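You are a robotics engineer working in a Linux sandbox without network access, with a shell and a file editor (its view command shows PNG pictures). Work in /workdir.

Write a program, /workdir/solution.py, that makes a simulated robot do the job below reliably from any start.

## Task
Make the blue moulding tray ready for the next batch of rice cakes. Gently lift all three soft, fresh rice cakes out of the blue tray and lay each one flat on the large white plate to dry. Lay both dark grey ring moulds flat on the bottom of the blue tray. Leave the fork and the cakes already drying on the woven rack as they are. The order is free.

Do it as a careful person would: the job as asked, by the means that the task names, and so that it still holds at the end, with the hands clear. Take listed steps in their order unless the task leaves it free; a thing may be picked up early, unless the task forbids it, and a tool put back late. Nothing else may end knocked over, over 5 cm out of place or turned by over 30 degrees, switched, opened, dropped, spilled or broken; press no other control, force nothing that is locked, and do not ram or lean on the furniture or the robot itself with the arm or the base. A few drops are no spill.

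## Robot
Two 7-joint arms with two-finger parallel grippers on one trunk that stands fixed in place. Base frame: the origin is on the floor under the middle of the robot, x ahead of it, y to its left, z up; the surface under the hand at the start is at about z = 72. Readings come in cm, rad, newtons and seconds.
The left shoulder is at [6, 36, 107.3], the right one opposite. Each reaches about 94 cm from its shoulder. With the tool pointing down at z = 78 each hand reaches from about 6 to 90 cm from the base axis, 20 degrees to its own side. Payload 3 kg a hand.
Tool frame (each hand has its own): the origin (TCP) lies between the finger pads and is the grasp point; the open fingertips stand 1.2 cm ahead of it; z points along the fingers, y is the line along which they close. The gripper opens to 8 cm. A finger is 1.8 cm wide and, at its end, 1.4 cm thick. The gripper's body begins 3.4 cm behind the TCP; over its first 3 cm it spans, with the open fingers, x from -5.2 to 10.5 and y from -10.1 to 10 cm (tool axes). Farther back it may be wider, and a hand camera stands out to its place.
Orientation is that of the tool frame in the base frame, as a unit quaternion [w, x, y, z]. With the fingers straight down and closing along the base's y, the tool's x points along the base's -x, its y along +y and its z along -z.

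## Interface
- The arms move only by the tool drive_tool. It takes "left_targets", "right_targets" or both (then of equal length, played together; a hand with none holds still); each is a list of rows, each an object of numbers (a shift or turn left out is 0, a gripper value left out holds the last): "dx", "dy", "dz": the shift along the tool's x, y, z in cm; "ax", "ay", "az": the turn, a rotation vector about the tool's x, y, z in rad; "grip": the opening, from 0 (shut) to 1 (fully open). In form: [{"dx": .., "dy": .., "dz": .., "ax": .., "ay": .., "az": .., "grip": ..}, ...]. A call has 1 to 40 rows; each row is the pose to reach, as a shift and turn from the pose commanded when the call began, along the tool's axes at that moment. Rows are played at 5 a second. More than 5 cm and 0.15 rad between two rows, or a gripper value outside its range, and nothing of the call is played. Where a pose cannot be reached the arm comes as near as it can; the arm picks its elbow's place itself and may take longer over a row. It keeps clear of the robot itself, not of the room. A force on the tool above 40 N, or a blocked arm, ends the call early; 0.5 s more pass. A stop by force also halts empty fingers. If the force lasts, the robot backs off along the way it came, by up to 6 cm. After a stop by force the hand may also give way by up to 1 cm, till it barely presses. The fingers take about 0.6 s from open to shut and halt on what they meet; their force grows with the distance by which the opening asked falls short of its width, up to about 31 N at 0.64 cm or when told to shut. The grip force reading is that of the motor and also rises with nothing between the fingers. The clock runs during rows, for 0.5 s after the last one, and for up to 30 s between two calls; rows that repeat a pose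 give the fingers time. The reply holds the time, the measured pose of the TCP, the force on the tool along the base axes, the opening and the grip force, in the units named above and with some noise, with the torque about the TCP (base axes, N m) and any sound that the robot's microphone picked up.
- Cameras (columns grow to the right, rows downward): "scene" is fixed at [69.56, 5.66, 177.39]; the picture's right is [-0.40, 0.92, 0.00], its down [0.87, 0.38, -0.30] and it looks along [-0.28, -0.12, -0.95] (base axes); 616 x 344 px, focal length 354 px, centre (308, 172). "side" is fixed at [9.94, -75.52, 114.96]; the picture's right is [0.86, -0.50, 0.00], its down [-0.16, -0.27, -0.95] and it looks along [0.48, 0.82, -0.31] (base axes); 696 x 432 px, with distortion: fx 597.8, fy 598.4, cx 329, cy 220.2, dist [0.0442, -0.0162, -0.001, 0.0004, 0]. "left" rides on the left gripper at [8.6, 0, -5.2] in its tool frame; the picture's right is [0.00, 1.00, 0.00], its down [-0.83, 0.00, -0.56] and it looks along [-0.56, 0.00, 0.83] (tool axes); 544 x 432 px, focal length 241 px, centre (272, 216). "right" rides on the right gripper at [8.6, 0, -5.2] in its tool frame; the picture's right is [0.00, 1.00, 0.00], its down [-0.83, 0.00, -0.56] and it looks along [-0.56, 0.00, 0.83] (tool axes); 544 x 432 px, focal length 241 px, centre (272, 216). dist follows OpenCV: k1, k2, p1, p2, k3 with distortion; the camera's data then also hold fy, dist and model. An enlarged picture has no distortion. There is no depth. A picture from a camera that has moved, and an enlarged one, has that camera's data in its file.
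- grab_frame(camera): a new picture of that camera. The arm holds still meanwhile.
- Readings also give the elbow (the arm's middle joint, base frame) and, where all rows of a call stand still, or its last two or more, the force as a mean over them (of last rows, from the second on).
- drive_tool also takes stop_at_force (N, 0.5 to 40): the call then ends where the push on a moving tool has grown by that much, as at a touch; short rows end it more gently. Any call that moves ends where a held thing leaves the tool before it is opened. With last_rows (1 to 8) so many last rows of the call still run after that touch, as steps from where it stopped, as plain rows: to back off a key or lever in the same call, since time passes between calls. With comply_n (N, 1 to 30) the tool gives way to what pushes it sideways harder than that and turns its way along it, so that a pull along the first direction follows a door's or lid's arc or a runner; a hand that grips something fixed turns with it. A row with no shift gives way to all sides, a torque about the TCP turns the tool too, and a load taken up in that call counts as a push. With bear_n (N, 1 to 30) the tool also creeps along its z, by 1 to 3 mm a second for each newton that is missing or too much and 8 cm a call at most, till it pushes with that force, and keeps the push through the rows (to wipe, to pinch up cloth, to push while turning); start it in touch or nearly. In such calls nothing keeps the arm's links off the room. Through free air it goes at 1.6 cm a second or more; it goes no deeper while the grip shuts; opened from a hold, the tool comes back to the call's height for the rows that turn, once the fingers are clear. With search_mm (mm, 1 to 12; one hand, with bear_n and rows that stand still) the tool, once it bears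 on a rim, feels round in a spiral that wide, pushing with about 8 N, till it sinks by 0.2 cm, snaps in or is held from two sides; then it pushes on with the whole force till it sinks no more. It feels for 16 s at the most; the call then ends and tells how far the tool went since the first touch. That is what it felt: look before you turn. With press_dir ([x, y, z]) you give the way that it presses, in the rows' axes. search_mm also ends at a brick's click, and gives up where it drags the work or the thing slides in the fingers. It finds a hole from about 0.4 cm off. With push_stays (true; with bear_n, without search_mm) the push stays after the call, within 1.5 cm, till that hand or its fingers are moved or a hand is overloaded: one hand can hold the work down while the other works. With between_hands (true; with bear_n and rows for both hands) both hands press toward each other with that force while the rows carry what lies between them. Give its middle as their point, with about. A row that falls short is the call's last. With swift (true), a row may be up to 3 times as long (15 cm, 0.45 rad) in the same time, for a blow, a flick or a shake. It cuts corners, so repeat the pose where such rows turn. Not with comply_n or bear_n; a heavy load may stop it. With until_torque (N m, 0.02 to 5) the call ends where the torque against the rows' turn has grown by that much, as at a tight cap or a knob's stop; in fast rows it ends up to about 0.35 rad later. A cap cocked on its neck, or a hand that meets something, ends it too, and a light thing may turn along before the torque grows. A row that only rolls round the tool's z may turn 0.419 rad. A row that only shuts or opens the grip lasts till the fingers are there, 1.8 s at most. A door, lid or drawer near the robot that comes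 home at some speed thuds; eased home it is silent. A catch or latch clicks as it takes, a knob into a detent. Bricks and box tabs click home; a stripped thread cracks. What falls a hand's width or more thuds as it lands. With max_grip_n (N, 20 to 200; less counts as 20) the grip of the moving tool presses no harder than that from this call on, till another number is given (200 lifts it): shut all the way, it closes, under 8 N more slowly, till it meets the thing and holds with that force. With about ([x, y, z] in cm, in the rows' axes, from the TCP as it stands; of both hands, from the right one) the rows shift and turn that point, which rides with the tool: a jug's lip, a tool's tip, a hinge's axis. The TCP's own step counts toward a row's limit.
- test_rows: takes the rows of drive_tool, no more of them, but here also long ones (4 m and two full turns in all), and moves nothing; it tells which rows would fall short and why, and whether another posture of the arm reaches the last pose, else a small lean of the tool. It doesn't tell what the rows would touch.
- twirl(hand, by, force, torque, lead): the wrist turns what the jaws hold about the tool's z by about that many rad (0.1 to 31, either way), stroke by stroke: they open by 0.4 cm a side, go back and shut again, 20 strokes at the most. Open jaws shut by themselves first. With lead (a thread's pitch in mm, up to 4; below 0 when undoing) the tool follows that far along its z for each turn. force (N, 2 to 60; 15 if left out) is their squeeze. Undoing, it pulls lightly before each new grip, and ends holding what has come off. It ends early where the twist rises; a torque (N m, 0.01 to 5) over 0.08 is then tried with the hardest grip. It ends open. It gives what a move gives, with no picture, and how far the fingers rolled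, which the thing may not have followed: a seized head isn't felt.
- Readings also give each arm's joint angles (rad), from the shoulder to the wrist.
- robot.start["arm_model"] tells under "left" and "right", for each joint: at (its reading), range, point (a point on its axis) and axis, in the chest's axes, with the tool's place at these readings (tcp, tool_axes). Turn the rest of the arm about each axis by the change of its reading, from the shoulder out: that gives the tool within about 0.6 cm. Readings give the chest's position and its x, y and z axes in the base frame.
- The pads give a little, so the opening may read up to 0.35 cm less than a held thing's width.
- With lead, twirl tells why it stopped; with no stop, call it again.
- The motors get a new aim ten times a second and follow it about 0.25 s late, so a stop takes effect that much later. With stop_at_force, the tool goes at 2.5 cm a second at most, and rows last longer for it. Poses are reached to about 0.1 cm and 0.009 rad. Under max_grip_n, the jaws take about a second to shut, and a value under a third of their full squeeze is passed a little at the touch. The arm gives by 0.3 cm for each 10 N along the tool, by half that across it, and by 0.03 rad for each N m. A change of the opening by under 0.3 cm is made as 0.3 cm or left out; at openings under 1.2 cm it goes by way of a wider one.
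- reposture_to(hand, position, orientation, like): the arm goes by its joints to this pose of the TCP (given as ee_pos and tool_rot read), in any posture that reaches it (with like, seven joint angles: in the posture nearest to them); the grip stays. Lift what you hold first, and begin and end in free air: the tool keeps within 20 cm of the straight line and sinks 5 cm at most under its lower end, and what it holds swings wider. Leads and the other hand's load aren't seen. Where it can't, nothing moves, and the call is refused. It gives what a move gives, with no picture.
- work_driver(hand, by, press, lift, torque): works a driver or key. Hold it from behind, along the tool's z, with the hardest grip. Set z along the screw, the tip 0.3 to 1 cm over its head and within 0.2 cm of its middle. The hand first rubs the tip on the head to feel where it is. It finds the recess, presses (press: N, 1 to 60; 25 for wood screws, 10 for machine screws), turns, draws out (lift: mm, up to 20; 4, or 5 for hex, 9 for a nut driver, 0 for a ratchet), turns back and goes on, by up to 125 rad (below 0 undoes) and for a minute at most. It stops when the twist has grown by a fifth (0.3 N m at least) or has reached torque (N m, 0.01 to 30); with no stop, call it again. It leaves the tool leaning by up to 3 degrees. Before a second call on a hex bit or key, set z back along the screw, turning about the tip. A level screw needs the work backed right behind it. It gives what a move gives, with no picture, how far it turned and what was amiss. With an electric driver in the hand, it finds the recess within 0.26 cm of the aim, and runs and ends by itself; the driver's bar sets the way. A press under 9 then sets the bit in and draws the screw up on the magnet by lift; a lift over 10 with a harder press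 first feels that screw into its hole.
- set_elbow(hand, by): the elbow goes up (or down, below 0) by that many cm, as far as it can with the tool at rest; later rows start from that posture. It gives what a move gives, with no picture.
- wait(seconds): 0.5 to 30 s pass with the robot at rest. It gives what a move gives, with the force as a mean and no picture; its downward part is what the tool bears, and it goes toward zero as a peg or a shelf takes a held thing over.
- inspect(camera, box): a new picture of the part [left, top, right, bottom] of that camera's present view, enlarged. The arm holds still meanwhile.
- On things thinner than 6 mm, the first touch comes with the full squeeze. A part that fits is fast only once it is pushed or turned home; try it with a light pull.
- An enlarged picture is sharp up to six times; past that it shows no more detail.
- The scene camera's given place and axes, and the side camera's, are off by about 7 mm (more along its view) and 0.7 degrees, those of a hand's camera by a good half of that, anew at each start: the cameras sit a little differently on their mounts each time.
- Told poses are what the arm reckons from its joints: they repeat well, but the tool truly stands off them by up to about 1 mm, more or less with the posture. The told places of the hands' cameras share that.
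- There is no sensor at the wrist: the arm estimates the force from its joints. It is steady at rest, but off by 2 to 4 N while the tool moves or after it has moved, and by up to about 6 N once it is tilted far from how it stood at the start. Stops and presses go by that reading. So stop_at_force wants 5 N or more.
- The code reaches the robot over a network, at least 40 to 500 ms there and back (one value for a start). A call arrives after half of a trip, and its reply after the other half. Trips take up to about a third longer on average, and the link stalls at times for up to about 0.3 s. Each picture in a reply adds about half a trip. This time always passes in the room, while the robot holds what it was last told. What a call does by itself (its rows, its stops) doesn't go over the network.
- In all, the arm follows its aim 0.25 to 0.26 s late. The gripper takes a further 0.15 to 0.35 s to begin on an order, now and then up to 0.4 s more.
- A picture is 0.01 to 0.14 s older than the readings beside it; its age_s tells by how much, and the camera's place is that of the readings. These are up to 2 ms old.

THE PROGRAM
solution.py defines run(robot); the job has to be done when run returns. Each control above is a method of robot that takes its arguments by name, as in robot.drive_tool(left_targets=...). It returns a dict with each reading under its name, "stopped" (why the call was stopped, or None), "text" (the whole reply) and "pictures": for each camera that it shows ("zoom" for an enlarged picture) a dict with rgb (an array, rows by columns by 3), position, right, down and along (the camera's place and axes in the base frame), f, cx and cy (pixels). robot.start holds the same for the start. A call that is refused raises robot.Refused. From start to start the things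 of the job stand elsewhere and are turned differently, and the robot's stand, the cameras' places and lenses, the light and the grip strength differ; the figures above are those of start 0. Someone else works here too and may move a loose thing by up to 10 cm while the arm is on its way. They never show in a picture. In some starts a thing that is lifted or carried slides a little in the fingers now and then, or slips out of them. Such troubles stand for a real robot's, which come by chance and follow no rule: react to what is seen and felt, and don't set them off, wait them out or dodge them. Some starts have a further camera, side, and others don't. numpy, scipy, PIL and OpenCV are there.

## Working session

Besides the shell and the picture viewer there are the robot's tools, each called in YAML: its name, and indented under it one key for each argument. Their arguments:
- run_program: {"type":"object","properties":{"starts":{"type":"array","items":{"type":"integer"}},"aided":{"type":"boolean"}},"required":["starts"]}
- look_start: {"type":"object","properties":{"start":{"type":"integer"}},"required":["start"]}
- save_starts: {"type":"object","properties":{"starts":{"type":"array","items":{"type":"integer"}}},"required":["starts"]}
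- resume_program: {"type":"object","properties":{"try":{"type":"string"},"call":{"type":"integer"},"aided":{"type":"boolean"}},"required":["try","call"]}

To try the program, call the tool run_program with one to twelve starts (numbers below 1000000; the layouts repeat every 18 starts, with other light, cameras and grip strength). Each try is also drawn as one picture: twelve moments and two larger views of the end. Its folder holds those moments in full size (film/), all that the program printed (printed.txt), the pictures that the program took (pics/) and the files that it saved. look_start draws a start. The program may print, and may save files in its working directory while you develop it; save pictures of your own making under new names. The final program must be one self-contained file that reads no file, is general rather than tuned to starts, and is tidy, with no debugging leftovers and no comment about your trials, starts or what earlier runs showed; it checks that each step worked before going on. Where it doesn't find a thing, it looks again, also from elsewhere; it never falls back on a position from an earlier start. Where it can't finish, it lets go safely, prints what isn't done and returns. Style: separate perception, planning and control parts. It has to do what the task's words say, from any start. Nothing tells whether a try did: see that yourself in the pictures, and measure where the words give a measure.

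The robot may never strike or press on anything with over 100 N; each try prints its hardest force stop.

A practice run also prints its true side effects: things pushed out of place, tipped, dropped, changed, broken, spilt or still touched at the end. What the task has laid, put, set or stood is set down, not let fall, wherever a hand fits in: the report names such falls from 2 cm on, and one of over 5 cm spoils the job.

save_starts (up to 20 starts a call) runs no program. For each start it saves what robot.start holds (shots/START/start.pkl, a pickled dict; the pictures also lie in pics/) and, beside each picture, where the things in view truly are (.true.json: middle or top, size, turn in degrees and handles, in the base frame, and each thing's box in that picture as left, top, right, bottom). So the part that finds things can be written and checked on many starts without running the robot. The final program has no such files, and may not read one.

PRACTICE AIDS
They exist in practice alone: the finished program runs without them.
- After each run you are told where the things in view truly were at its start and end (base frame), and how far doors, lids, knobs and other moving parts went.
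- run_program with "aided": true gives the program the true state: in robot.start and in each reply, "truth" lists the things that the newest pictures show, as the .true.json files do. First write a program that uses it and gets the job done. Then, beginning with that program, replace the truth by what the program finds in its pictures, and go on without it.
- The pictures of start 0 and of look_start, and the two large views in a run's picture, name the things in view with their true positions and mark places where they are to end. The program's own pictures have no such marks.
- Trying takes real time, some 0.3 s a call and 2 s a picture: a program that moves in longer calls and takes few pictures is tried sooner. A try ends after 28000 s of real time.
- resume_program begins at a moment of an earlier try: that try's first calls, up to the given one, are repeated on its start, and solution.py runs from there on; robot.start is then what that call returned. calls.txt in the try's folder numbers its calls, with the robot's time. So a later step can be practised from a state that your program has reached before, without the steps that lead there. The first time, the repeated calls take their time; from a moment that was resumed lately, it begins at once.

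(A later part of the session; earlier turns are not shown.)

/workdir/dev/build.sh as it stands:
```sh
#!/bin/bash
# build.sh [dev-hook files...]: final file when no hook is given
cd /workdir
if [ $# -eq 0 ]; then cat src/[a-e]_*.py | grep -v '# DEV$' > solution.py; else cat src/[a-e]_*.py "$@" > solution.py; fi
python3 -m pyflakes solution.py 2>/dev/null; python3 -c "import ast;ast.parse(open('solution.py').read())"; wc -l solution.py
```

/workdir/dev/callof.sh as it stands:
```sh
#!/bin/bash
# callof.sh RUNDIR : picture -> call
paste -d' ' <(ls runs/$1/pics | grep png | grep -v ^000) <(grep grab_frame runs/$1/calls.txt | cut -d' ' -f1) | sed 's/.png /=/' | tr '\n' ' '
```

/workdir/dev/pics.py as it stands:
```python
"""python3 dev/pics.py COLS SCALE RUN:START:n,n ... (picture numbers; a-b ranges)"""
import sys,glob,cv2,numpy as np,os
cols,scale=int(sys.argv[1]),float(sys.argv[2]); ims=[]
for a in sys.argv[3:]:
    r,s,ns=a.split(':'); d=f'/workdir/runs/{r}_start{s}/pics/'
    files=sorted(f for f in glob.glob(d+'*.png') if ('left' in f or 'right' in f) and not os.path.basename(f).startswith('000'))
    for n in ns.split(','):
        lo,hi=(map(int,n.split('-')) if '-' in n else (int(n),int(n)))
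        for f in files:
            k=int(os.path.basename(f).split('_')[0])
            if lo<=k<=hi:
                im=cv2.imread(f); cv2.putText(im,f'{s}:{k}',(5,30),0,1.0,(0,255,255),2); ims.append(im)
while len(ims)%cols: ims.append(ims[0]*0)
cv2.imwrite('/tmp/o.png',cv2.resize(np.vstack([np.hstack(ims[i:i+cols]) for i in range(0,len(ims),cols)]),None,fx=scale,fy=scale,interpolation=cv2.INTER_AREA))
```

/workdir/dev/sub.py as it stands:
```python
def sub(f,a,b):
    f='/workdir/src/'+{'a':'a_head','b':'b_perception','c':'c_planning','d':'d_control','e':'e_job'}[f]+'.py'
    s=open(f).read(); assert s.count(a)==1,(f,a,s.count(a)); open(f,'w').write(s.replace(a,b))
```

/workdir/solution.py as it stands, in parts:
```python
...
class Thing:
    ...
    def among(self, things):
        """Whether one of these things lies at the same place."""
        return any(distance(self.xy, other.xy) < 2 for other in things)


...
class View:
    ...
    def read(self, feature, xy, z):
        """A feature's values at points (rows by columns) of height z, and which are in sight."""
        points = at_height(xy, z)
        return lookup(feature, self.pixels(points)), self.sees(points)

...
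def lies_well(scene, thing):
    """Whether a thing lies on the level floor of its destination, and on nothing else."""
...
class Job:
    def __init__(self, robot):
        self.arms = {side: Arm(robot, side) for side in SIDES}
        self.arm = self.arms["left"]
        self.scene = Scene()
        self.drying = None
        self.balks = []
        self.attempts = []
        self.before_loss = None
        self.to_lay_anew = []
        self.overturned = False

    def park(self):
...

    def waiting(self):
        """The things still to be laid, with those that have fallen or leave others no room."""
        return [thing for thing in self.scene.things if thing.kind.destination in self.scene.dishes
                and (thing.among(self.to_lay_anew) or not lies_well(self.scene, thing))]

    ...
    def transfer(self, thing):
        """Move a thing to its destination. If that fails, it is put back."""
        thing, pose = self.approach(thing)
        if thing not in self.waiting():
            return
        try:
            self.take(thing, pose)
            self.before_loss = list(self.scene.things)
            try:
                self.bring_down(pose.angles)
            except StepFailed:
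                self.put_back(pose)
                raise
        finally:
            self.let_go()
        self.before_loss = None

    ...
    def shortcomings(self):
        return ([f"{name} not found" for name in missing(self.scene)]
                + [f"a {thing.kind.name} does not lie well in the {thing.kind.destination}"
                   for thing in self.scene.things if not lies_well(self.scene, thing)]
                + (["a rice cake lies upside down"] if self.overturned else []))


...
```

run_program:
  starts: [187,188,189,190,191,192,193,194,195]
  aided: false

```text
start 187: the program ran to its end; ended at 281 s after 147 calls; force stops 0; side effects: none; picture: runs/078_start187/film.png
truly, at the start (base frame, cm): fresh rice cake middle [34.8, -12.5, 73.0]; dinner plate middle [74.4, -12.3, 73.5], turned 7.0 degrees; fresh rice cake middle [40.9, -14.5, 73.0]; fresh rice cake middle [40.0, -4.1, 73.0]; ring mould middle [54.3, -1.3, 72.6], turned -174.0 degrees; blue tray top [35.2, -7.3, 72.3], turned -88.0 degrees; ring mould middle [71.8, 10.6, 72.6], turned -89.0 degrees; drying rice cake middle [62.0, 18.6, 72.7], turned 154.0 degrees; drying rice cake middle [55.7, 18.1, 72.7], turned 67.0 degrees; drying rice cake middle [67.4, 18.7, 72.8], turned -113.0 degrees; drying rice cake middle [62.1, 24.2, 72.7], turned -110.0 degrees; drying rice cake middle [55.6, 24.0, 72.7], turned -154.0 degrees; drying rice cake middle [67.3, 23.9, 72.8], turned -97.0 degrees; drying rice cake middle [49.4, 19.3, 72.7], turned -82.0 degrees; drying rice cake middle [72.7, 18.7, 72.8], turned 64.0 degrees; drying rice cake middle [62.0, 29.7, 72.7], turned -11.0 degrees
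truly, at the end (base frame, cm): fresh rice cake middle [72.3, -9.2, 73.4]; dinner plate middle [74.4, -12.3, 73.5], turned 7.0 degrees; fresh rice cake middle [72.3, -15.5, 73.4]; fresh rice cake middle [78.1, -12.2, 73.6]; ring mould middle [39.7, -2.1, 72.9], turned -174.0 degrees; blue tray top [35.2, -7.3, 72.3], turned -88.0 degrees; ring mould middle [35.4, -17.2, 72.9], turned -106.0 degrees; drying rice cake middle [57.3, 42.5, 72.7], turned -69.0 degrees; drying rice cake middle [62.9, 42.7, 72.7], turned -148.0 degrees; drying rice cake middle [62.4, 36.8, 72.7], turned -29.0 degrees; drying rice cake middle [68.1, 42.0, 72.8], turned -69.0 degrees; drying rice cake middle [50.8, 42.8, 72.7], turned -121.0 degrees; drying rice cake middle [56.4, 36.4, 72.7], turned 97.0 degrees; drying rice cake middle [67.8, 36.8, 72.7], turned -161.0 degrees; drying rice cake middle [50.0, 36.6, 72.8], turned 173.0 degrees; drying rice cake middle [72.6, 48.3, 72.8], turned 175.0 degrees
Done: the cakes lie on the plate and the rings in the tray.

start 188: the program ran to its end; ended at 290 s after 141 calls; force stops 0; side effects: none; picture: runs/078_start188/film.png
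truly, at the start (base frame, cm): fresh rice cake middle [34.1, -11.3, 73.1]; dinner plate middle [77.5, -8.2, 73.5], turned -16.0 degrees; fresh rice cake middle [33.4, -18.3, 73.2]; fresh rice cake middle [42.6, -15.6, 73.2]; ring mould middle [74.9, 15.2, 72.8], turned -102.0 degrees; blue tray top [39.2, -11.2, 72.4], turned -175.0 degrees; ring mould middle [64.8, 14.4, 72.6], turned 118.0 degrees; drying rice cake middle [62.0, 23.6, 72.7], turned 154.0 degrees; drying rice cake middle [55.7, 23.1, 72.7], turned 67.0 degrees; drying rice cake middle [62.1, 29.2, 72.7], turned -110.0 degrees; drying rice cake middle [67.4, 23.7, 72.8], turned -113.0 degrees; drying rice cake middle [55.6, 29.0, 72.7], turned -154.0 degrees; drying rice cake middle [67.3, 28.9, 72.8], turned -97.0 degrees; drying rice cake middle [49.4, 24.3, 72.7], turned -82.0 degrees; drying rice cake middle [62.0, 34.6, 72.7], turned -11.0 degrees; drying rice cake middle [49.2, 30.1, 72.7], turned 144.0 degrees
truly, at the end (base frame, cm): fresh rice cake middle [77.6, -4.7, 73.5]; dinner plate middle [77.5, -8.2, 73.5], turned -16.0 degrees; fresh rice cake middle [73.8, -9.2, 73.5]; fresh rice cake middle [80.2, -10.7, 73.6]; ring mould middle [45.3, -15.0, 73.1], turned -102.0 degrees; blue tray top [39.7, -10.8, 72.4], turned -174.0 degrees; ring mould middle [29.7, -11.9, 73.0], turned 92.0 degrees; drying rice cake middle [62.4, 41.7, 72.7], turned -29.0 degrees; drying rice cake middle [56.4, 41.4, 72.7], turned 97.0 degrees; drying rice cake middle [67.8, 41.8, 72.7], turned -161.0 degrees; drying rice cake middle [50.9, 47.8, 72.7], turned -121.0 degrees; drying rice cake middle [50.0, 41.6, 72.8], turned 173.0 degrees; drying rice cake middle [62.0, 34.6, 72.7], turned -11.0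 degrees; drying rice cake middle [55.3, 35.2, 72.7], turned -164.0 degrees; drying rice cake middle [67.3, 34.2, 72.8], turned 6.0 degrees; drying rice cake middle [73.1, 41.4, 72.8], turned 94.0 degrees
Done: the cakes lie on the plate and the rings in the tray.

start 189: the program ran to its end; ended at 289 s after 140 calls; force stops 0; side effects: none; picture: runs/078_start189/film.png
truly, at the start (base frame, cm): fresh rice cake middle [33.3, -3.2, 73.0]; dinner plate middle [69.7, -4.9, 73.4], turned -76.0 degrees; fresh rice cake middle [39.4, -5.2, 73.0]; fresh rice cake middle [38.7, 5.1, 73.0]; ring mould middle [58.4, 19.2, 72.6], turned -161.0 degrees; blue tray top [33.9, 2.0, 72.3], turned -89.0 degrees; ring mould middle [75.0, 19.3, 72.8], turned -147.0 degrees; drying rice cake middle [49.4, 29.3, 72.7], turned -82.0 degrees; drying rice cake middle [55.7, 28.1, 72.7], turned 67.0 degrees; drying rice cake middle [55.6, 34.0, 72.7], turned -154.0 degrees; drying rice cake middle [49.2, 35.1, 72.7], turned 144.0 degrees; drying rice cake middle [43.5, 30.5, 72.8], turned 43.0 degrees; drying rice cake middle [62.0, 28.6, 72.7], turned 154.0 degrees; drying rice cake middle [62.1, 34.2, 72.7], turned -110.0 degrees; drying rice cake middle [44.0, 36.1, 72.7], turned -156.0 degrees; drying rice cake middle [55.3, 40.2, 72.7], turned -164.0 degrees
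truly, at the end (base frame, cm): fresh rice cake middle [67.9, -1.7, 73.4]; dinner plate middle [69.7, -4.9, 73.4], turned -76.0 degrees; fresh rice cake middle [68.0, -7.9, 73.4]; fresh rice cake middle [73.5, -4.9, 73.5]; ring mould middle [38.7, 7.3, 72.9], turned -136.0 degrees; blue tray top [34.1, 2.2, 72.3], turned -89.0 degrees; ring mould middle [34.2, -7.3, 72.9], turned 153.0 degrees; drying rice cake middle [62.4, 46.7, 72.7], turned -29.0 degrees; drying rice cake middle [56.4, 46.4, 72.7], turned 97.0 degrees; drying rice cake middle [62.0, 39.6, 72.7], turned -11.0 degrees; drying rice cake middle [55.3, 40.2, 72.7], turned -164.0 degrees; drying rice cake middle [57.3, 52.5, 72.7], turned -69.0 degrees; drying rice cake middle [67.8, 46.8, 72.7], turned -161.0 degrees; drying rice cake middle [62.9, 52.7, 72.7], turned -148.0 degrees; drying rice cake middle [67.3, 39.2, 72.8], turned 6.0 degrees; drying rice cake middle [50.0, 46.6, 72.8], turned 173.0 degrees
Done: the cakes lie on the plate and the rings in the tray.

start 190: the program ran to its end; ended at 295 s after 140 calls; force stops 0; side effects: none; picture: runs/078_start190/film.png
truly, at the start (base frame, cm): fresh rice cake middle [38.3, -8.2, 73.0]; dinner plate middle [76.3, -10.2, 73.4], turned -98.0 degrees; fresh rice cake middle [44.4, -10.2, 73.0]; fresh rice cake middle [43.7, 0.1, 73.0]; ring mould middle [61.2, 11.0, 72.6], turned 44.0 degrees; blue tray top [38.8, -2.9, 72.3], turned -89.0 degrees; ring mould middle [76.8, 13.3, 72.6], turned 20.0 degrees; drying rice cake middle [54.4, 24.3, 72.7], turned -82.0 degrees; drying rice cake middle [48.5, 25.5, 72.8], turned 43.0 degrees; drying rice cake middle [60.7, 23.1, 72.7], turned 67.0 degrees; drying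 rice cake middle [42.6, 24.7, 72.7], turned 112.0 degrees; drying rice cake middle [54.2, 30.1, 72.7], turned 144.0 degrees; drying rice cake middle [49.0, 31.1, 72.7], turned -156.0 degrees; drying rice cake middle [60.6, 29.0, 72.7], turned -154.0 degrees; steel bowl middle [43.3, -38.0, 66.6], turned -90.0 degrees; drying rice cake middle [43.6, 31.0, 72.7], turned -108.0 degrees
truly, at the end (base frame, cm): fresh rice cake middle [74.4, -7.1, 73.4]; dinner plate middle [76.3, -10.2, 73.4], turned -98.0 degrees; fresh rice cake middle [74.4, -13.5, 73.4]; fresh rice cake middle [80.1, -10.2, 73.5]; ring mould middle [43.9, -8.2, 72.9], turned 44.0 degrees; blue tray top [38.8, -3.0, 72.3], turned -89.0 degrees; ring mould middle [43.6, 1.8, 72.9], turned 20.0 degrees; drying rice cake middle [62.3, 47.5, 72.7], turned -69.0 degrees; drying rice cake middle [61.4, 41.4, 72.7], turned 97.0 degrees; drying rice cake middle [55.8, 47.8, 72.7], turned -121.0 degrees; drying rice cake middle [55.0, 41.6, 72.8], turned 173.0 degrees; drying rice cake middle [67.4, 41.8, 72.7], turned -29.0 degrees; drying rice cake middle [60.4, 53.3, 72.7], turned 142.0 degrees; drying rice cake middle [67.9, 47.7, 72.7], turned -148.0 degrees; drying rice cake middle [60.3, 35.2, 72.7], turned -164.0 degrees; drying rice cake middle [54.1, 53.5, 72.8], turned -76.0 degrees
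Done: the cakes lie on the plate and the rings in the tray.

start 191: the program ran to its end; ended at 363 s after 168 calls; force stops 0; side effects: none; picture: runs/078_start191/film.png
truly, at the start (base frame, cm): fresh rice cake middle [34.8, -2.6, 73.0]; dinner plate middle [74.2, -3.0, 73.5], turned -80.0 degrees; fresh rice cake middle [40.4, -5.6, 73.0]; fresh rice cake middle [41.5, 4.7, 73.0]; ring mould middle [63.8, 18.2, 72.6], turned -50.0 degrees; blue tray top [36.2, 2.5, 72.3], turned -99.0 degrees; ring mould middle [74.5, 19.6, 72.8], turned 39.0 degrees; stained tin lid middle [64.8, -29.7, 65.7], turned -87.0 degrees; drying rice cake middle [49.4, 29.3, 72.7], turned -82.0 degrees; drying rice cake middle [55.7, 28.1, 72.7], turned 67.0 degrees; drying rice cake middle [43.5, 30.5, 72.8], turned 43.0 degrees; drying rice cake middle [49.2, 35.1, 72.7], turned 144.0 degrees; drying rice cake middle [55.6, 34.0, 72.7], turned -154.0 degrees; drying rice cake middle [44.0, 36.1, 72.7], turned -156.0 degrees; drying rice cake middle [37.6, 29.7, 72.7], turned 112.0 degrees; drying rice cake middle [62.0, 28.6, 72.7], turned 154.0 degrees
truly, at the end (base frame, cm): fresh rice cake middle [74.0, 3.0, 73.5]; dinner plate middle [70.8, 5.1, 73.4], turned -66.0 degrees; fresh rice cake middle [67.6, 3.4, 73.4]; fresh rice cake middle [70.6, 9.0, 73.4]; ring mould middle [34.5, -7.6, 72.9], turned -81.0 degrees; blue tray top [36.2, 2.5, 72.3], turned -99.0 degrees; ring mould middle [40.1, 3.8, 72.9], turned -22.0 degrees; drying rice cake middle [62.4, 46.8, 72.7], turned -29.0 degrees; drying rice cake middle [56.4, 46.4, 72.7], turned 97.0 degrees; drying rice cake middle [62.0, 39.7, 72.7], turned -11.0 degrees; drying rice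 cake middle [55.3, 40.2, 72.7], turned -164.0 degrees; drying rice cake middle [67.8, 46.8, 72.7], turned -161.0 degrees; drying rice cake middle [57.3, 52.5, 72.7], turned -69.0 degrees; drying rice cake middle [62.9, 52.7, 72.7], turned -148.0 degrees; drying rice cake middle [67.3, 39.2, 72.8], turned 6.0 degrees; drying rice cake middle [50.0, 46.6, 72.8], turned 173.0 degrees
Not done: a ring mould does not lie well in the tray.

start 192: the program ran to its end; ended at 286 s after 139 calls; force stops 0; side effects: none; picture: runs/078_start192/film.png
truly, at the start (base frame, cm): fresh rice cake middle [34.9, 2.8, 73.0]; dinner plate middle [79.0, -13.3, 73.5], turned 101.0 degrees; fresh rice cake middle [28.9, 4.9, 73.0]; fresh rice cake middle [29.4, -5.4, 73.0]; ring mould middle [55.6, 8.1, 72.6], turned 37.0 degrees; blue tray top [34.3, -2.4, 72.3], turned 90.0 degrees; ring mould middle [72.8, 13.0, 72.6], turned 165.0 degrees; drying rice cake middle [55.7, 23.1, 72.7], turned 67.0 degrees; drying rice cake middle [62.0, 23.6, 72.7], turned 154.0 degrees; drying rice cake middle [49.4, 24.3, 72.7], turned -82.0 degrees; drying rice cake middle [55.6, 29.0, 72.7], turned -154.0 degrees; drying rice cake middle [62.1, 29.2, 72.7], turned -110.0 degrees; drying rice cake middle [67.4, 23.7, 72.8], turned -113.0 degrees; drying rice cake middle [49.2, 30.1, 72.7], turned 144.0 degrees; drying rice cake middle [67.3, 28.9, 72.8], turned -97.0 degrees; drying rice cake middle [43.5, 25.5, 72.8], turned 43.0 degrees
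truly, at the end (base frame, cm): fresh rice cake middle [81.9, -15.9, 73.4]; dinner plate middle [79.0, -13.3, 73.5], turned 101.0 degrees; fresh rice cake middle [75.6, -14.2, 73.6]; fresh rice cake middle [80.1, -10.0, 73.5]; ring mould middle [29.3, -7.4, 72.9], turned 33.0 degrees; blue tray top [34.3, -2.4, 72.3], turned 90.0 degrees; ring mould middle [29.2, 2.7, 72.9], turned 161.0 degrees; drying rice cake middle [57.3, 47.5, 72.7], turned -69.0 degrees; drying rice cake middle [62.4, 41.7, 72.7], turned -29.0 degrees; drying rice cake middle [62.9, 47.7, 72.7], turned -148.0 degrees; drying rice cake middle [56.4, 41.4, 72.7], turned 97.0 degrees; drying rice cake middle [68.1, 47.0, 72.8], turned -69.0 degrees; drying rice cake middle [61.7, 53.3, 72.8], turned 67.0 degrees; drying rice cake middle [67.8, 41.8, 72.7], turned -161.0 degrees; drying rice cake middle [55.4, 53.3, 72.7], turned 142.0 degrees; drying rice cake middle [50.9, 47.8, 72.7], turned -121.0 degrees
Done: the cakes lie on the plate and the rings in the tray.

start 193: the program ran to its end; ended at 258 s after 139 calls; force stops 0; side effects: none; picture: runs/078_start193/film.png
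truly, at the start (base frame, cm): fresh rice cake middle [32.1, -4.2, 73.3]; dinner plate middle [76.2, -8.3, 73.4], turned 105.0 degrees; fresh rice cake middle [30.1, -10.3, 73.3]; fresh rice cake middle [40.9, -9.2, 73.2]; ring mould middle [50.9, 16.9, 72.6], turned -179.0 degrees; blue tray top [37.7, -4.5, 72.5], turned -177.0 degrees; ring mould middle [67.2, 14.0, 72.6], turned 80.0 degrees; drying rice cake middle [54.4, 24.3, 72.7], turned -82.0 degrees; drying rice cake middle [54.2, 30.0, 72.7], turned 144.0 degrees; drying rice cake middle [60.6, 29.0, 72.7], turned -154.0 degrees; drying rice cake middle [48.5, 25.5, 72.8], turned 43.0 degrees; drying rice cake middle [60.7, 23.1, 72.7], turned 67.0 degrees; drying rice cake middle [49.0, 31.1, 72.7], turned -156.0 degrees; drying rice cake middle [54.1, 35.9, 72.7], turned -48.0 degrees; drying rice cake middle [60.3, 35.2, 72.7], turned -164.0 degrees; drying rice cake middle [48.4, 36.4, 72.7], turned 30.0 degrees
truly, at the end (base frame, cm): fresh rice cake middle [79.4, -8.3, 73.5]; dinner plate middle [76.2, -8.3, 73.4], turned 105.0 degrees; fresh rice cake middle [73.2, -11.1, 73.4]; fresh rice cake middle [73.8, -4.8, 73.4]; ring mould middle [27.8, -5.3, 73.3], turned 147.0 degrees; blue tray top [37.9, -4.7, 72.5], turned -177.0 degrees; ring mould middle [42.8, -9.2, 73.1], turned 83.0 degrees; drying rice cake middle [62.3, 47.5, 72.7], turned -69.0 degrees; drying rice cake middle [61.4, 41.4, 72.7], turned 97.0 degrees; drying rice cake middle [55.9, 47.8, 72.7], turned -121.0 degrees; drying rice cake middle [55.0, 41.6, 72.8], turned 173.0 degrees; drying rice cake middle [67.4, 41.7, 72.7], turned -29.0 degrees; drying rice cake middle [60.4, 53.3, 72.7], turned 142.0 degrees; drying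 rice cake middle [67.9, 47.7, 72.7], turned -148.0 degrees; drying rice cake middle [60.3, 35.2, 72.7], turned -164.0 degrees; drying rice cake middle [54.1, 53.5, 72.8], turned -76.0 degrees
Done: the cakes lie on the plate and the rings in the tray.

start 194: the program ran to its end; ended at 286 s after 144 calls; force stops 0; side effects: none; picture: runs/078_start194/film.png
truly, at the start (base frame, cm): fresh rice cake middle [33.3, -8.2, 73.0]; dinner plate middle [71.9, -12.9, 73.4], turned 164.0 degrees; fresh rice cake middle [39.4, -10.2, 73.0]; fresh rice cake middle [38.7, 0.1, 73.0]; ring mould middle [57.9, 10.5, 72.6], turned -162.0 degrees; blue tray top [33.8, -2.9, 72.3], turned -89.0 degrees; ring mould middle [68.0, 13.0, 72.6], turned -90.0 degrees; drying rice cake middle [55.7, 23.1, 72.7], turned 67.0 degrees; drying rice cake middle [62.0, 23.6, 72.7], turned 154.0 degrees; drying rice cake middle [67.4, 23.7, 72.8], turned -113.0 degrees; drying rice cake middle [49.4, 24.3, 72.7], turned -82.0 degrees; drying rice cake middle [55.6, 29.0, 72.7], turned -154.0 degrees; drying rice cake middle [62.1, 29.2, 72.7], turned -110.0 degrees; drying rice cake middle [67.3, 28.9, 72.8], turned -97.0 degrees; drying rice cake middle [49.2, 30.1, 72.7], turned 144.0 degrees; drying rice cake middle [72.7, 23.7, 72.8], turned 64.0 degrees
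truly, at the end (base frame, cm): fresh rice cake middle [67.2, -1.9, 73.4]; dinner plate middle [69.0, -5.1, 73.4], turned -178.0 degrees; fresh rice cake middle [67.2, -8.3, 73.4]; fresh rice cake middle [73.1, -5.1, 73.5]; ring mould middle [38.8, -7.8, 72.9], turned -162.0 degrees; blue tray top [33.9, -2.9, 72.3], turned -89.0 degrees; ring mould middle [38.5, 2.2, 72.9], turned -39.0 degrees; drying rice cake middle [57.3, 47.5, 72.7], turned -69.0 degrees; drying rice cake middle [62.4, 41.8, 72.7], turned -29.0 degrees; drying rice cake middle [62.9, 47.7, 72.7], turned -148.0 degrees; drying rice cake middle [56.4, 41.4, 72.7], turned 97.0 degrees; drying rice cake middle [68.1, 47.0, 72.8], turned -69.0 degrees; drying rice cake middle [61.7, 53.3, 72.8], turned 67.0 degrees; drying rice cake middle [67.8, 41.8, 72.7], turned -161.0 degrees; drying rice cake middle [55.4, 53.3, 72.7], turned 142.0 degrees; drying rice cake middle [50.8, 47.8, 72.7], turned -121.0 degrees
Done: the cakes lie on the plate and the rings in the tray.

start 195: the program ran to its end; ended at 294 s after 139 calls; force stops 0; side effects: none; picture: runs/078_start195/film.png
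truly, at the start (base frame, cm): fresh rice cake middle [38.3, -3.2, 73.0]; dinner plate middle [70.4, -4.8, 73.2], turned 89.0 degrees; fresh rice cake middle [44.4, -5.2, 73.0]; fresh rice cake middle [43.7, 5.1, 73.0]; ring mould middle [64.2, 16.4, 72.6], turned 153.0 degrees; blue tray top [38.9, 2.0, 72.3], turned -89.0 degrees; ring mould middle [73.0, 18.0, 72.6], turned -90.0 degrees; drying rice cake middle [54.4, 29.3, 72.7], turned -82.0 degrees; drying rice cake middle [48.5, 30.5, 72.8], turned 43.0 degrees; drying rice cake middle [60.7, 28.1, 72.7], turned 67.0 degrees; drying rice cake middle [42.6, 29.7, 72.7], turned 112.0 degrees; drying rice cake middle [54.2, 35.0, 72.7], turned 144.0 degrees; drying rice cake middle [49.0, 36.1, 72.7], turned -156.0 degrees; drying rice cake middle [60.6, 34.0, 72.7], turned -154.0 degrees; drying rice cake middle [43.6, 35.9, 72.7], turned -108.0 degrees; drying rice cake middle [36.9, 28.7, 72.7], turned 157.0 degrees
truly, at the end (base frame, cm): fresh rice cake middle [68.3, -1.2, 73.3]; dinner plate middle [70.4, -4.8, 73.2], turned 89.0 degrees; fresh rice cake middle [67.6, -7.7, 73.3]; fresh rice cake middle [74.2, -4.8, 73.3]; ring mould middle [43.9, -3.1, 72.9], turned 153.0 degrees; blue tray top [39.0, 2.1, 72.3], turned -89.0 degrees; ring mould middle [43.8, 7.2, 72.9], turned -90.0 degrees; drying rice cake middle [61.4, 46.4, 72.7], turned 97.0 degrees; drying rice cake middle [60.3, 40.2, 72.7], turned -164.0 degrees; drying rice cake middle [55.0, 46.6, 72.8], turned 173.0 degrees; drying rice cake middle [54.1, 40.9, 72.7], turned -48.0 degrees; drying rice cake middle [67.4, 46.7, 72.7], turned -29.0 degrees; drying rice cake middle [62.3, 52.5, 72.7], turned -69.0 degrees; drying rice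 cake middle [67.0, 39.6, 72.7], turned -11.0 degrees; drying rice cake middle [55.9, 52.8, 72.7], turned -121.0 degrees; drying rice cake middle [60.6, 34.0, 72.7], turned -154.0 degrees
Done: the cakes lie on the plate and the rings in the tray.
```

```bash
cd /workdir; dev/callof.sh 078_start191; python3 dev/pics.py 4 0.7 078:191:115-230
```

```text
004_right=3 006_right=5 009_right=7 018_right=14 020_right=16 023_right=18 026_right=20 028_right=22 031_right=24 035_right=27 045_right=35 048_right=37 052_left=40 062_left=47 064_left=49 066_left=51 069_left=53 072_left=56 082_left=64 085_left=66 087_left=68 096_left=75 098_left=77 100_left=79 103_left=81 107_left=84 117_left=93 120_left=95 122_left=97 133_left=106 136_left=109 145_left=117 148_left=119 150_left=121 160_left=130 164_left=133 173_left=141 175_left=143 177_left=145 180_left=147 182_left=149 184_left=151 186_left=153 188_left=155 191_left=157 193_left=159 195_left=161 197_left=163 199_left=165 201_left=167 
```

View /tmp/o.png

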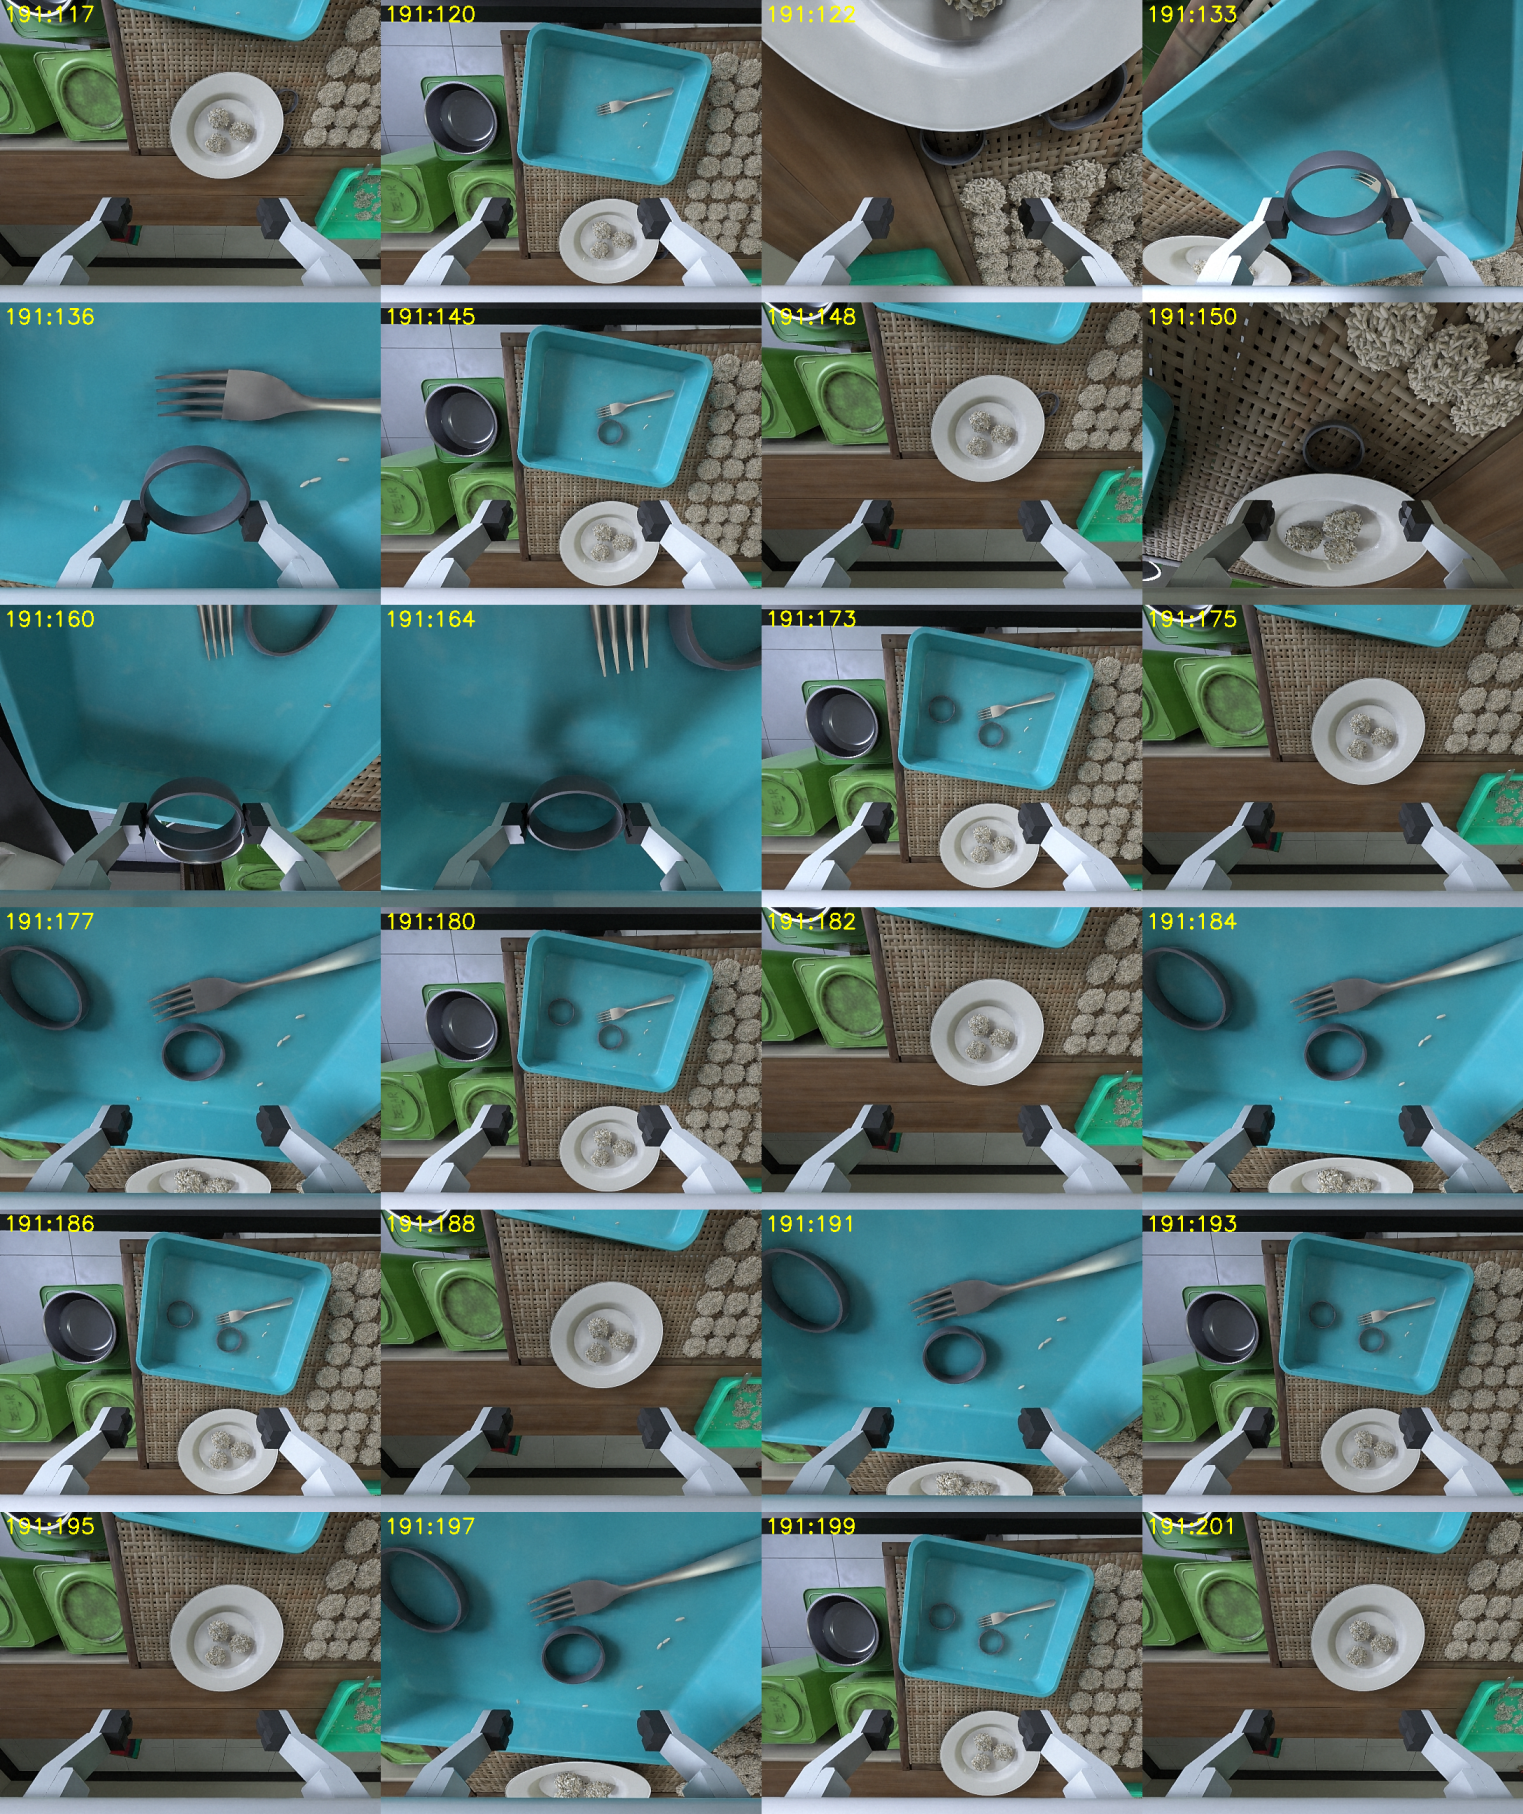

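```bash
cd /workdir; python3 - <<'E'
exec(open('dev/sub.py').read())
sub('e','''        self.to_lay_anew = []
        self.overturned''','''        self.to_lay_anew = []
        self.passed_closely = []
        self.overturned''')
sub('e','''    def waiting(self):
''','''    def lies_badly(self, thing):
        """A close look counts for more than a survey, as long as nothing has been moved since."""
        return not (lies_well(self.scene, thing) or thing.among(self.passed_closely))

    def waiting(self):
''')
sub('e','''(thing.among(self.to_lay_anew) or not lies_well(self.scene, thing))]''','''(thing.among(self.to_lay_anew) or self.lies_badly(thing))]''')
sub('e','''        if thing not in self.waiting():
            return
''','''        if thing not in self.waiting():
            self.passed_closely.append(thing)
            return
        self.passed_closely = []
''')
sub('e','''for thing in self.scene.things if not lies_well(self.scene, thing)]''','''for thing in self.scene.things if self.lies_badly(thing)]''')
E
dev/build.sh; awk 'length>100' solution.py | wc -l; rm -rf src_v10; cp -r src src_v10; md5sum solution.py
```

```text
1392 solution.py
0
d1a2c7d8e0ec3aa9a71dd9c406fa7b0d  solution.py
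```

run_program:
  starts: [191,178]
  aided: false

```text
start 191: the program ran to its end; ended at 296 s after 140 calls; force stops 0; side effects: none; picture: runs/079_start191/film.png
truly, at the start (base frame, cm): fresh rice cake middle [34.8, -2.6, 73.0]; dinner plate middle [74.2, -3.0, 73.5], turned -80.0 degrees; fresh rice cake middle [40.4, -5.6, 73.0]; fresh rice cake middle [41.5, 4.7, 73.0]; ring mould middle [63.8, 18.2, 72.6], turned -50.0 degrees; blue tray top [36.2, 2.5, 72.3], turned -99.0 degrees; ring mould middle [74.5, 19.6, 72.8], turned 39.0 degrees; stained tin lid middle [64.8, -29.7, 65.7], turned -87.0 degrees; drying rice cake middle [49.4, 29.3, 72.7], turned -82.0 degrees; drying rice cake middle [55.7, 28.1, 72.7], turned 67.0 degrees; drying rice cake middle [43.5, 30.5, 72.8], turned 43.0 degrees; drying rice cake middle [49.2, 35.1, 72.7], turned 144.0 degrees; drying rice cake middle [55.6, 34.0, 72.7], turned -154.0 degrees; drying rice cake middle [44.0, 36.1, 72.7], turned -156.0 degrees; drying rice cake middle [37.6, 29.7, 72.7], turned 112.0 degrees; drying rice cake middle [62.0, 28.6, 72.7], turned 154.0 degrees
truly, at the end (base frame, cm): fresh rice cake middle [72.0, 0.2, 73.4]; dinner plate middle [74.2, -3.0, 73.5], turned -80.0 degrees; fresh rice cake middle [72.2, -6.2, 73.4]; fresh rice cake middle [77.8, -3.0, 73.6]; ring mould middle [39.9, -3.3, 72.9], turned -50.0 degrees; blue tray top [36.2, 2.5, 72.3], turned -99.0 degrees; ring mould middle [41.5, 6.8, 72.9], turned 44.0 degrees; drying rice cake middle [62.4, 46.8, 72.7], turned -29.0 degrees; drying rice cake middle [56.4, 46.4, 72.7], turned 97.0 degrees; drying rice cake middle [62.0, 39.7, 72.7], turned -11.0 degrees; drying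 rice cake middle [55.3, 40.2, 72.7], turned -164.0 degrees; drying rice cake middle [57.3, 52.5, 72.7], turned -69.0 degrees; drying rice cake middle [67.8, 46.8, 72.7], turned -161.0 degrees; drying rice cake middle [62.9, 52.7, 72.7], turned -148.0 degrees; drying rice cake middle [67.3, 39.2, 72.8], turned 6.0 degrees; drying rice cake middle [50.0, 46.6, 72.8], turned 173.0 degrees
Done: the cakes lie on the plate and the rings in the tray.

start 178: the program ran to its end; ended at 280 s after 140 calls; force stops 0; side effects: none; picture: runs/079_start178/film.png
truly, at the start (base frame, cm): fresh rice cake middle [33.3, -13.2, 73.0]; dinner plate middle [72.9, -12.1, 73.4], turned 94.0 degrees; fresh rice cake middle [39.4, -15.2, 73.0]; fresh rice cake middle [38.7, -4.9, 73.0]; ring mould middle [53.4, -4.4, 72.6], turned 0.0 degrees; blue tray top [33.8, -8.0, 72.3], turned -89.0 degrees; ring mould middle [69.4, 9.8, 72.6], turned -97.0 degrees; drying rice cake middle [67.4, 18.7, 72.8], turned -113.0 degrees; drying rice cake middle [62.0, 18.6, 72.7], turned 154.0 degrees; drying rice cake middle [67.3, 23.9, 72.8], turned -97.0 degrees; drying rice cake middle [72.7, 18.7, 72.8], turned 64.0 degrees; drying rice cake middle [62.1, 24.2, 72.7], turned -110.0 degrees; drying rice cake middle [72.5, 24.1, 72.7], turned 10.0 degrees; drying rice cake middle [55.7, 18.1, 72.7], turned 67.0 degrees; drying rice cake middle [67.3, 29.2, 72.8], turned 6.0 degrees; drying rice cake middle [55.6, 24.0, 72.7], turned -154.0 degrees
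truly, at the end (base frame, cm): fresh rice cake middle [71.1, -8.9, 73.4]; dinner plate middle [72.9, -12.1, 73.4], turned 94.0 degrees; fresh rice cake middle [71.1, -15.3, 73.4]; fresh rice cake middle [76.8, -12.0, 73.6]; ring mould middle [38.8, -2.7, 72.9], turned 0.0 degrees; blue tray top [34.1, -7.7, 72.3], turned -89.0 degrees; ring mould middle [39.2, -12.6, 72.9], turned -131.0 degrees; drying rice cake middle [61.7, 48.3, 72.8], turned 67.0 degrees; drying rice cake middle [62.9, 42.7, 72.7], turned -148.0 degrees; drying rice cake middle [57.3, 42.5, 72.7], turned -69.0 degrees; drying rice cake middle [55.4, 48.3, 72.7], turned 142.0 degrees; drying rice cake middle [67.1, 48.1, 72.7], turned 179.0 degrees; drying rice cake middle [68.1, 42.0, 72.8], turned -69.0 degrees; drying rice cake middle [62.4, 36.7, 72.7], turned -29.0 degrees; drying rice cake middle [62.1, 54.2, 72.7], turned -16.0 degrees; drying rice cake middle [55.8, 53.7, 72.8], turned 58.0 degrees
Done: the cakes lie on the plate and the rings in the tray.
```

```bash
cd /workdir; cat dev/hook.py; sed -n 136,143p runs/078_start191/calls.txt
```

```text
# ---- dev hook
import pickle, traceback, time as _time
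np.set_printoptions(precision=2, suppress=True, linewidth=200)
_log = []
def LOG(*a):
    _log.append(' '.join(str(x) for x in a))
    with open('log.txt', 'a') as f: f.write(_log[-1] + '\n')
class _Spy:
    def __init__(s, r):
        s.r = r; s.n = 0; s.start = dict(r.start); s.Refused = r.Refused
        if not all(h in s.start.get('pictures', {}) for h in SIDES):
            s.start = dict(r.wait(seconds=0.5))
            s.start['pictures'] = {h: r.grab_frame(camera=h)['pictures'][h] for h in SIDES}
    def grab_frame(s, camera):
        s.n += 1; rep = s.r.grab_frame(camera=camera)
        t = [(x['name'][:5], x.get('centre', x.get('top'))) for x in rep.get('truth', []) if 'drying' not in x['name']]
        LOG(s.n, 'LOOK', camera, t)
        return rep
    def reposture_to(s, **k):
        s.n += 1; h = k['hand']
        try: rep = s.r.reposture_to(**k)
        except s.Refused as e:
            LOG(s.n, 'PRINT reposture refused', e); raise
        LOG('PRINT', s.n, 'reposture', rep['clock'], rep[h + '_ee_pos'], 'J', np.array(rep[h + '_joint angles']), rep['stopped']); return rep
    def drive_tool(s, **k):
        s.n += 1; rep = s.r.drive_tool(**k); h = 'left' if 'left_targets' in k else 'right'
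        q = Rotation.from_quat(np.roll(rep[h + '_tool_rot'], -1)).as_matrix()
        a = Rotation.from_matrix(q * [-1, 1, -1]).as_euler('ZYX') * [1, -1, 1]
        LOG(s.n, 't', rep['clock'], h[0], len(k[h + '_targets']), {x: y for x, y in k.items() if 'targets' not in x} or '', rep[h + '_ee_pos'], a, 'F', rep[h + '_contact_force'], 'w', rep[h + '_width'], rep[h + '_finger_force'], 'J', np.array(rep[h + '_joint angles']), (rep['stopped'] or '')[:110], [l for l in rep['text'].split('\n') if 'sound' in l.lower() or 'short' in l.lower()] or '')
        return rep
def _wrap(name, fmt):
    f = globals()[name]
    def g(*a, **k):
        t = _time.process_time(); r = f(*a, **k); LOG('  ', name, fmt(r, *a), 'cpu %.1f' % (_time.process_time() - t)); return r
    globals()[name] = g
_th = lambda ts: [(t.kind.name[:4], t.support, str(t.xy), round(float(t.match), 2)) for t in ts]
_wrap('read_scene', lambda r, *a: (r.dishes, _th(r.things)))
_wrap('plan_grasp', lambda r, *a: r)
_wrap('plan_set_down', lambda r, *a: r)
_wrap('plate_stays', lambda r, v, p: (r, p, track_plate(v, p)))
DISH_STAYS['plate'] = plate_stays
_wrap('measure_mount_error', lambda r, *a: r)
_obs = observe
def observe(view, scene, support, kinds):
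    r = _obs(view, scene, support, kinds)
    if view.position[2] < 100: LOG('   observe', support, _th(r), len(scene.clutter))
    return r
_run = run
_print = print
def print(*a): LOG('PRINT', *a); _print(*a)
def run(robot):
    try: _run(_Spy(robot))
    except Exception:
        LOG(traceback.format_exc()); raise
_wrap('way_out', lambda r, *a: r)
136 298.3 s drive_tool
137 300.9 s drive_tool
138 302.9 s drive_tool
139 304.2 s drive_tool
140 308.6 s drive_tool
141 308.9 s grab_frame
142 311.6 s drive_tool
143 311.8 s grab_frame
```

```bash
cd /workdir; dev/build.sh dev/hook.py
```

```text
1454 solution.py
```

resume_program:
  try: "078_start191"
  call: 139
  aided: false

```text
start 191: the program ran to its end; ended at 341 s after 16 calls; force stops 0; side effects: none; picture: runs/080_start191/film.png
truly, at the start (base frame, cm): fresh rice cake middle [34.8, -2.6, 73.0]; dinner plate middle [74.2, -3.0, 73.5], turned -80.0 degrees; fresh rice cake middle [40.4, -5.6, 73.0]; fresh rice cake middle [41.5, 4.7, 73.0]; ring mould middle [63.8, 18.2, 72.6], turned -50.0 degrees; blue tray top [36.2, 2.5, 72.3], turned -99.0 degrees; ring mould middle [74.5, 19.6, 72.8], turned 39.0 degrees; stained tin lid middle [64.8, -29.7, 65.7], turned -87.0 degrees; drying rice cake middle [49.4, 29.3, 72.7], turned -82.0 degrees; drying rice cake middle [55.7, 28.1, 72.7], turned 67.0 degrees; drying rice cake middle [43.5, 30.5, 72.8], turned 43.0 degrees; drying rice cake middle [49.2, 35.1, 72.7], turned 144.0 degrees; drying rice cake middle [55.6, 34.0, 72.7], turned -154.0 degrees; drying rice cake middle [44.0, 36.1, 72.7], turned -156.0 degrees; drying rice cake middle [37.6, 29.7, 72.7], turned 112.0 degrees; drying rice cake middle [62.0, 28.6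, 72.7], turned 154.0 degrees
truly, at the end (base frame, cm): fresh rice cake middle [74.0, 3.0, 73.5]; dinner plate middle [70.8, 5.1, 73.4], turned -66.0 degrees; fresh rice cake middle [67.6, 3.4, 73.4]; fresh rice cake middle [70.6, 9.0, 73.4]; ring mould middle [34.5, -7.6, 72.9], turned -81.0 degrees; blue tray top [36.2, 2.5, 72.3], turned -99.0 degrees; ring mould middle [40.1, 3.8, 72.9], turned -22.0 degrees; drying rice cake middle [62.4, 46.8, 72.7], turned -29.0 degrees; drying rice cake middle [56.4, 46.4, 72.7], turned 97.0 degrees; drying rice cake middle [62.0, 39.7, 72.7], turned -11.0 degrees; drying rice cake middle [55.3, 40.2, 72.7], turned -164.0 degrees; drying rice cake middle [67.8, 46.8, 72.7], turned -161.0 degrees; drying rice cake middle [57.3, 52.5, 72.7], turned -69.0 degrees; drying rice cake middle [62.9, 52.7, 72.7], turned -148.0 degrees; drying rice cake middle [67.3, 39.2, 72.8], turned 6.0 degrees; drying rice cake middle [50.0, 46.6, 72.8], turned 173.0 degrees
Done: the cakes lie on the plate and the rings in the tray.
```

```bash
cd /workdir; grep -E "read_scene|observe|PRINT|LOOK" runs/080_start191/log.txt | cut -c1-420; dev/build.sh; grep -c "LOG\|DEV" solution.py; md5sum solution.py
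```

```text
3 LOOK right []
5 LOOK right []
   read_scene ({'tray': Tray(xy=array([36.11,  2.42]), yaw=np.float64(1.4025154513887643)), 'plate': Plate(xy=array([70.61,  4.87]))}, [('rice', 'plate', '[74.13  2.95]', 0.92), ('rice', 'plate', '[70.55  8.83]', 0.85), ('rice', 'plate', '[67.16  3.34]', 0.81), ('ring', 'tray', '[40.05  3.77]', 1.0), ('ring', 'tray', '[34.35 -7.67]', 1.0)]) cpu 1.4
8 LOOK left []
   observe tray [('ring', 'tray', '[40.25  3.82]', 1.0), ('ring', 'tray', '[34.52 -7.64]', 0.69)] 465
10 LOOK left []
12 LOOK left []
   read_scene ({'tray': Tray(xy=array([36.11,  2.54]), yaw=np.float64(1.402415776712262)), 'plate': Plate(xy=array([70.66,  5.06]))}, [('rice', 'plate', '[67.33  3.33]', 1.0), ('rice', 'plate', '[70.5   8.79]', 0.98), ('rice', 'plate', '[73.94  3.11]', 0.92), ('ring', 'tray', '[34.33 -7.54]', 1.0), ('ring', 'tray', '[40.05  3.87]', 1.0)]) cpu 1.3
PRINT Done: the cakes lie on the plate and the rings in the tray.
1392 solution.py
0
d1a2c7d8e0ec3aa9a71dd9c406fa7b0d  solution.py
```

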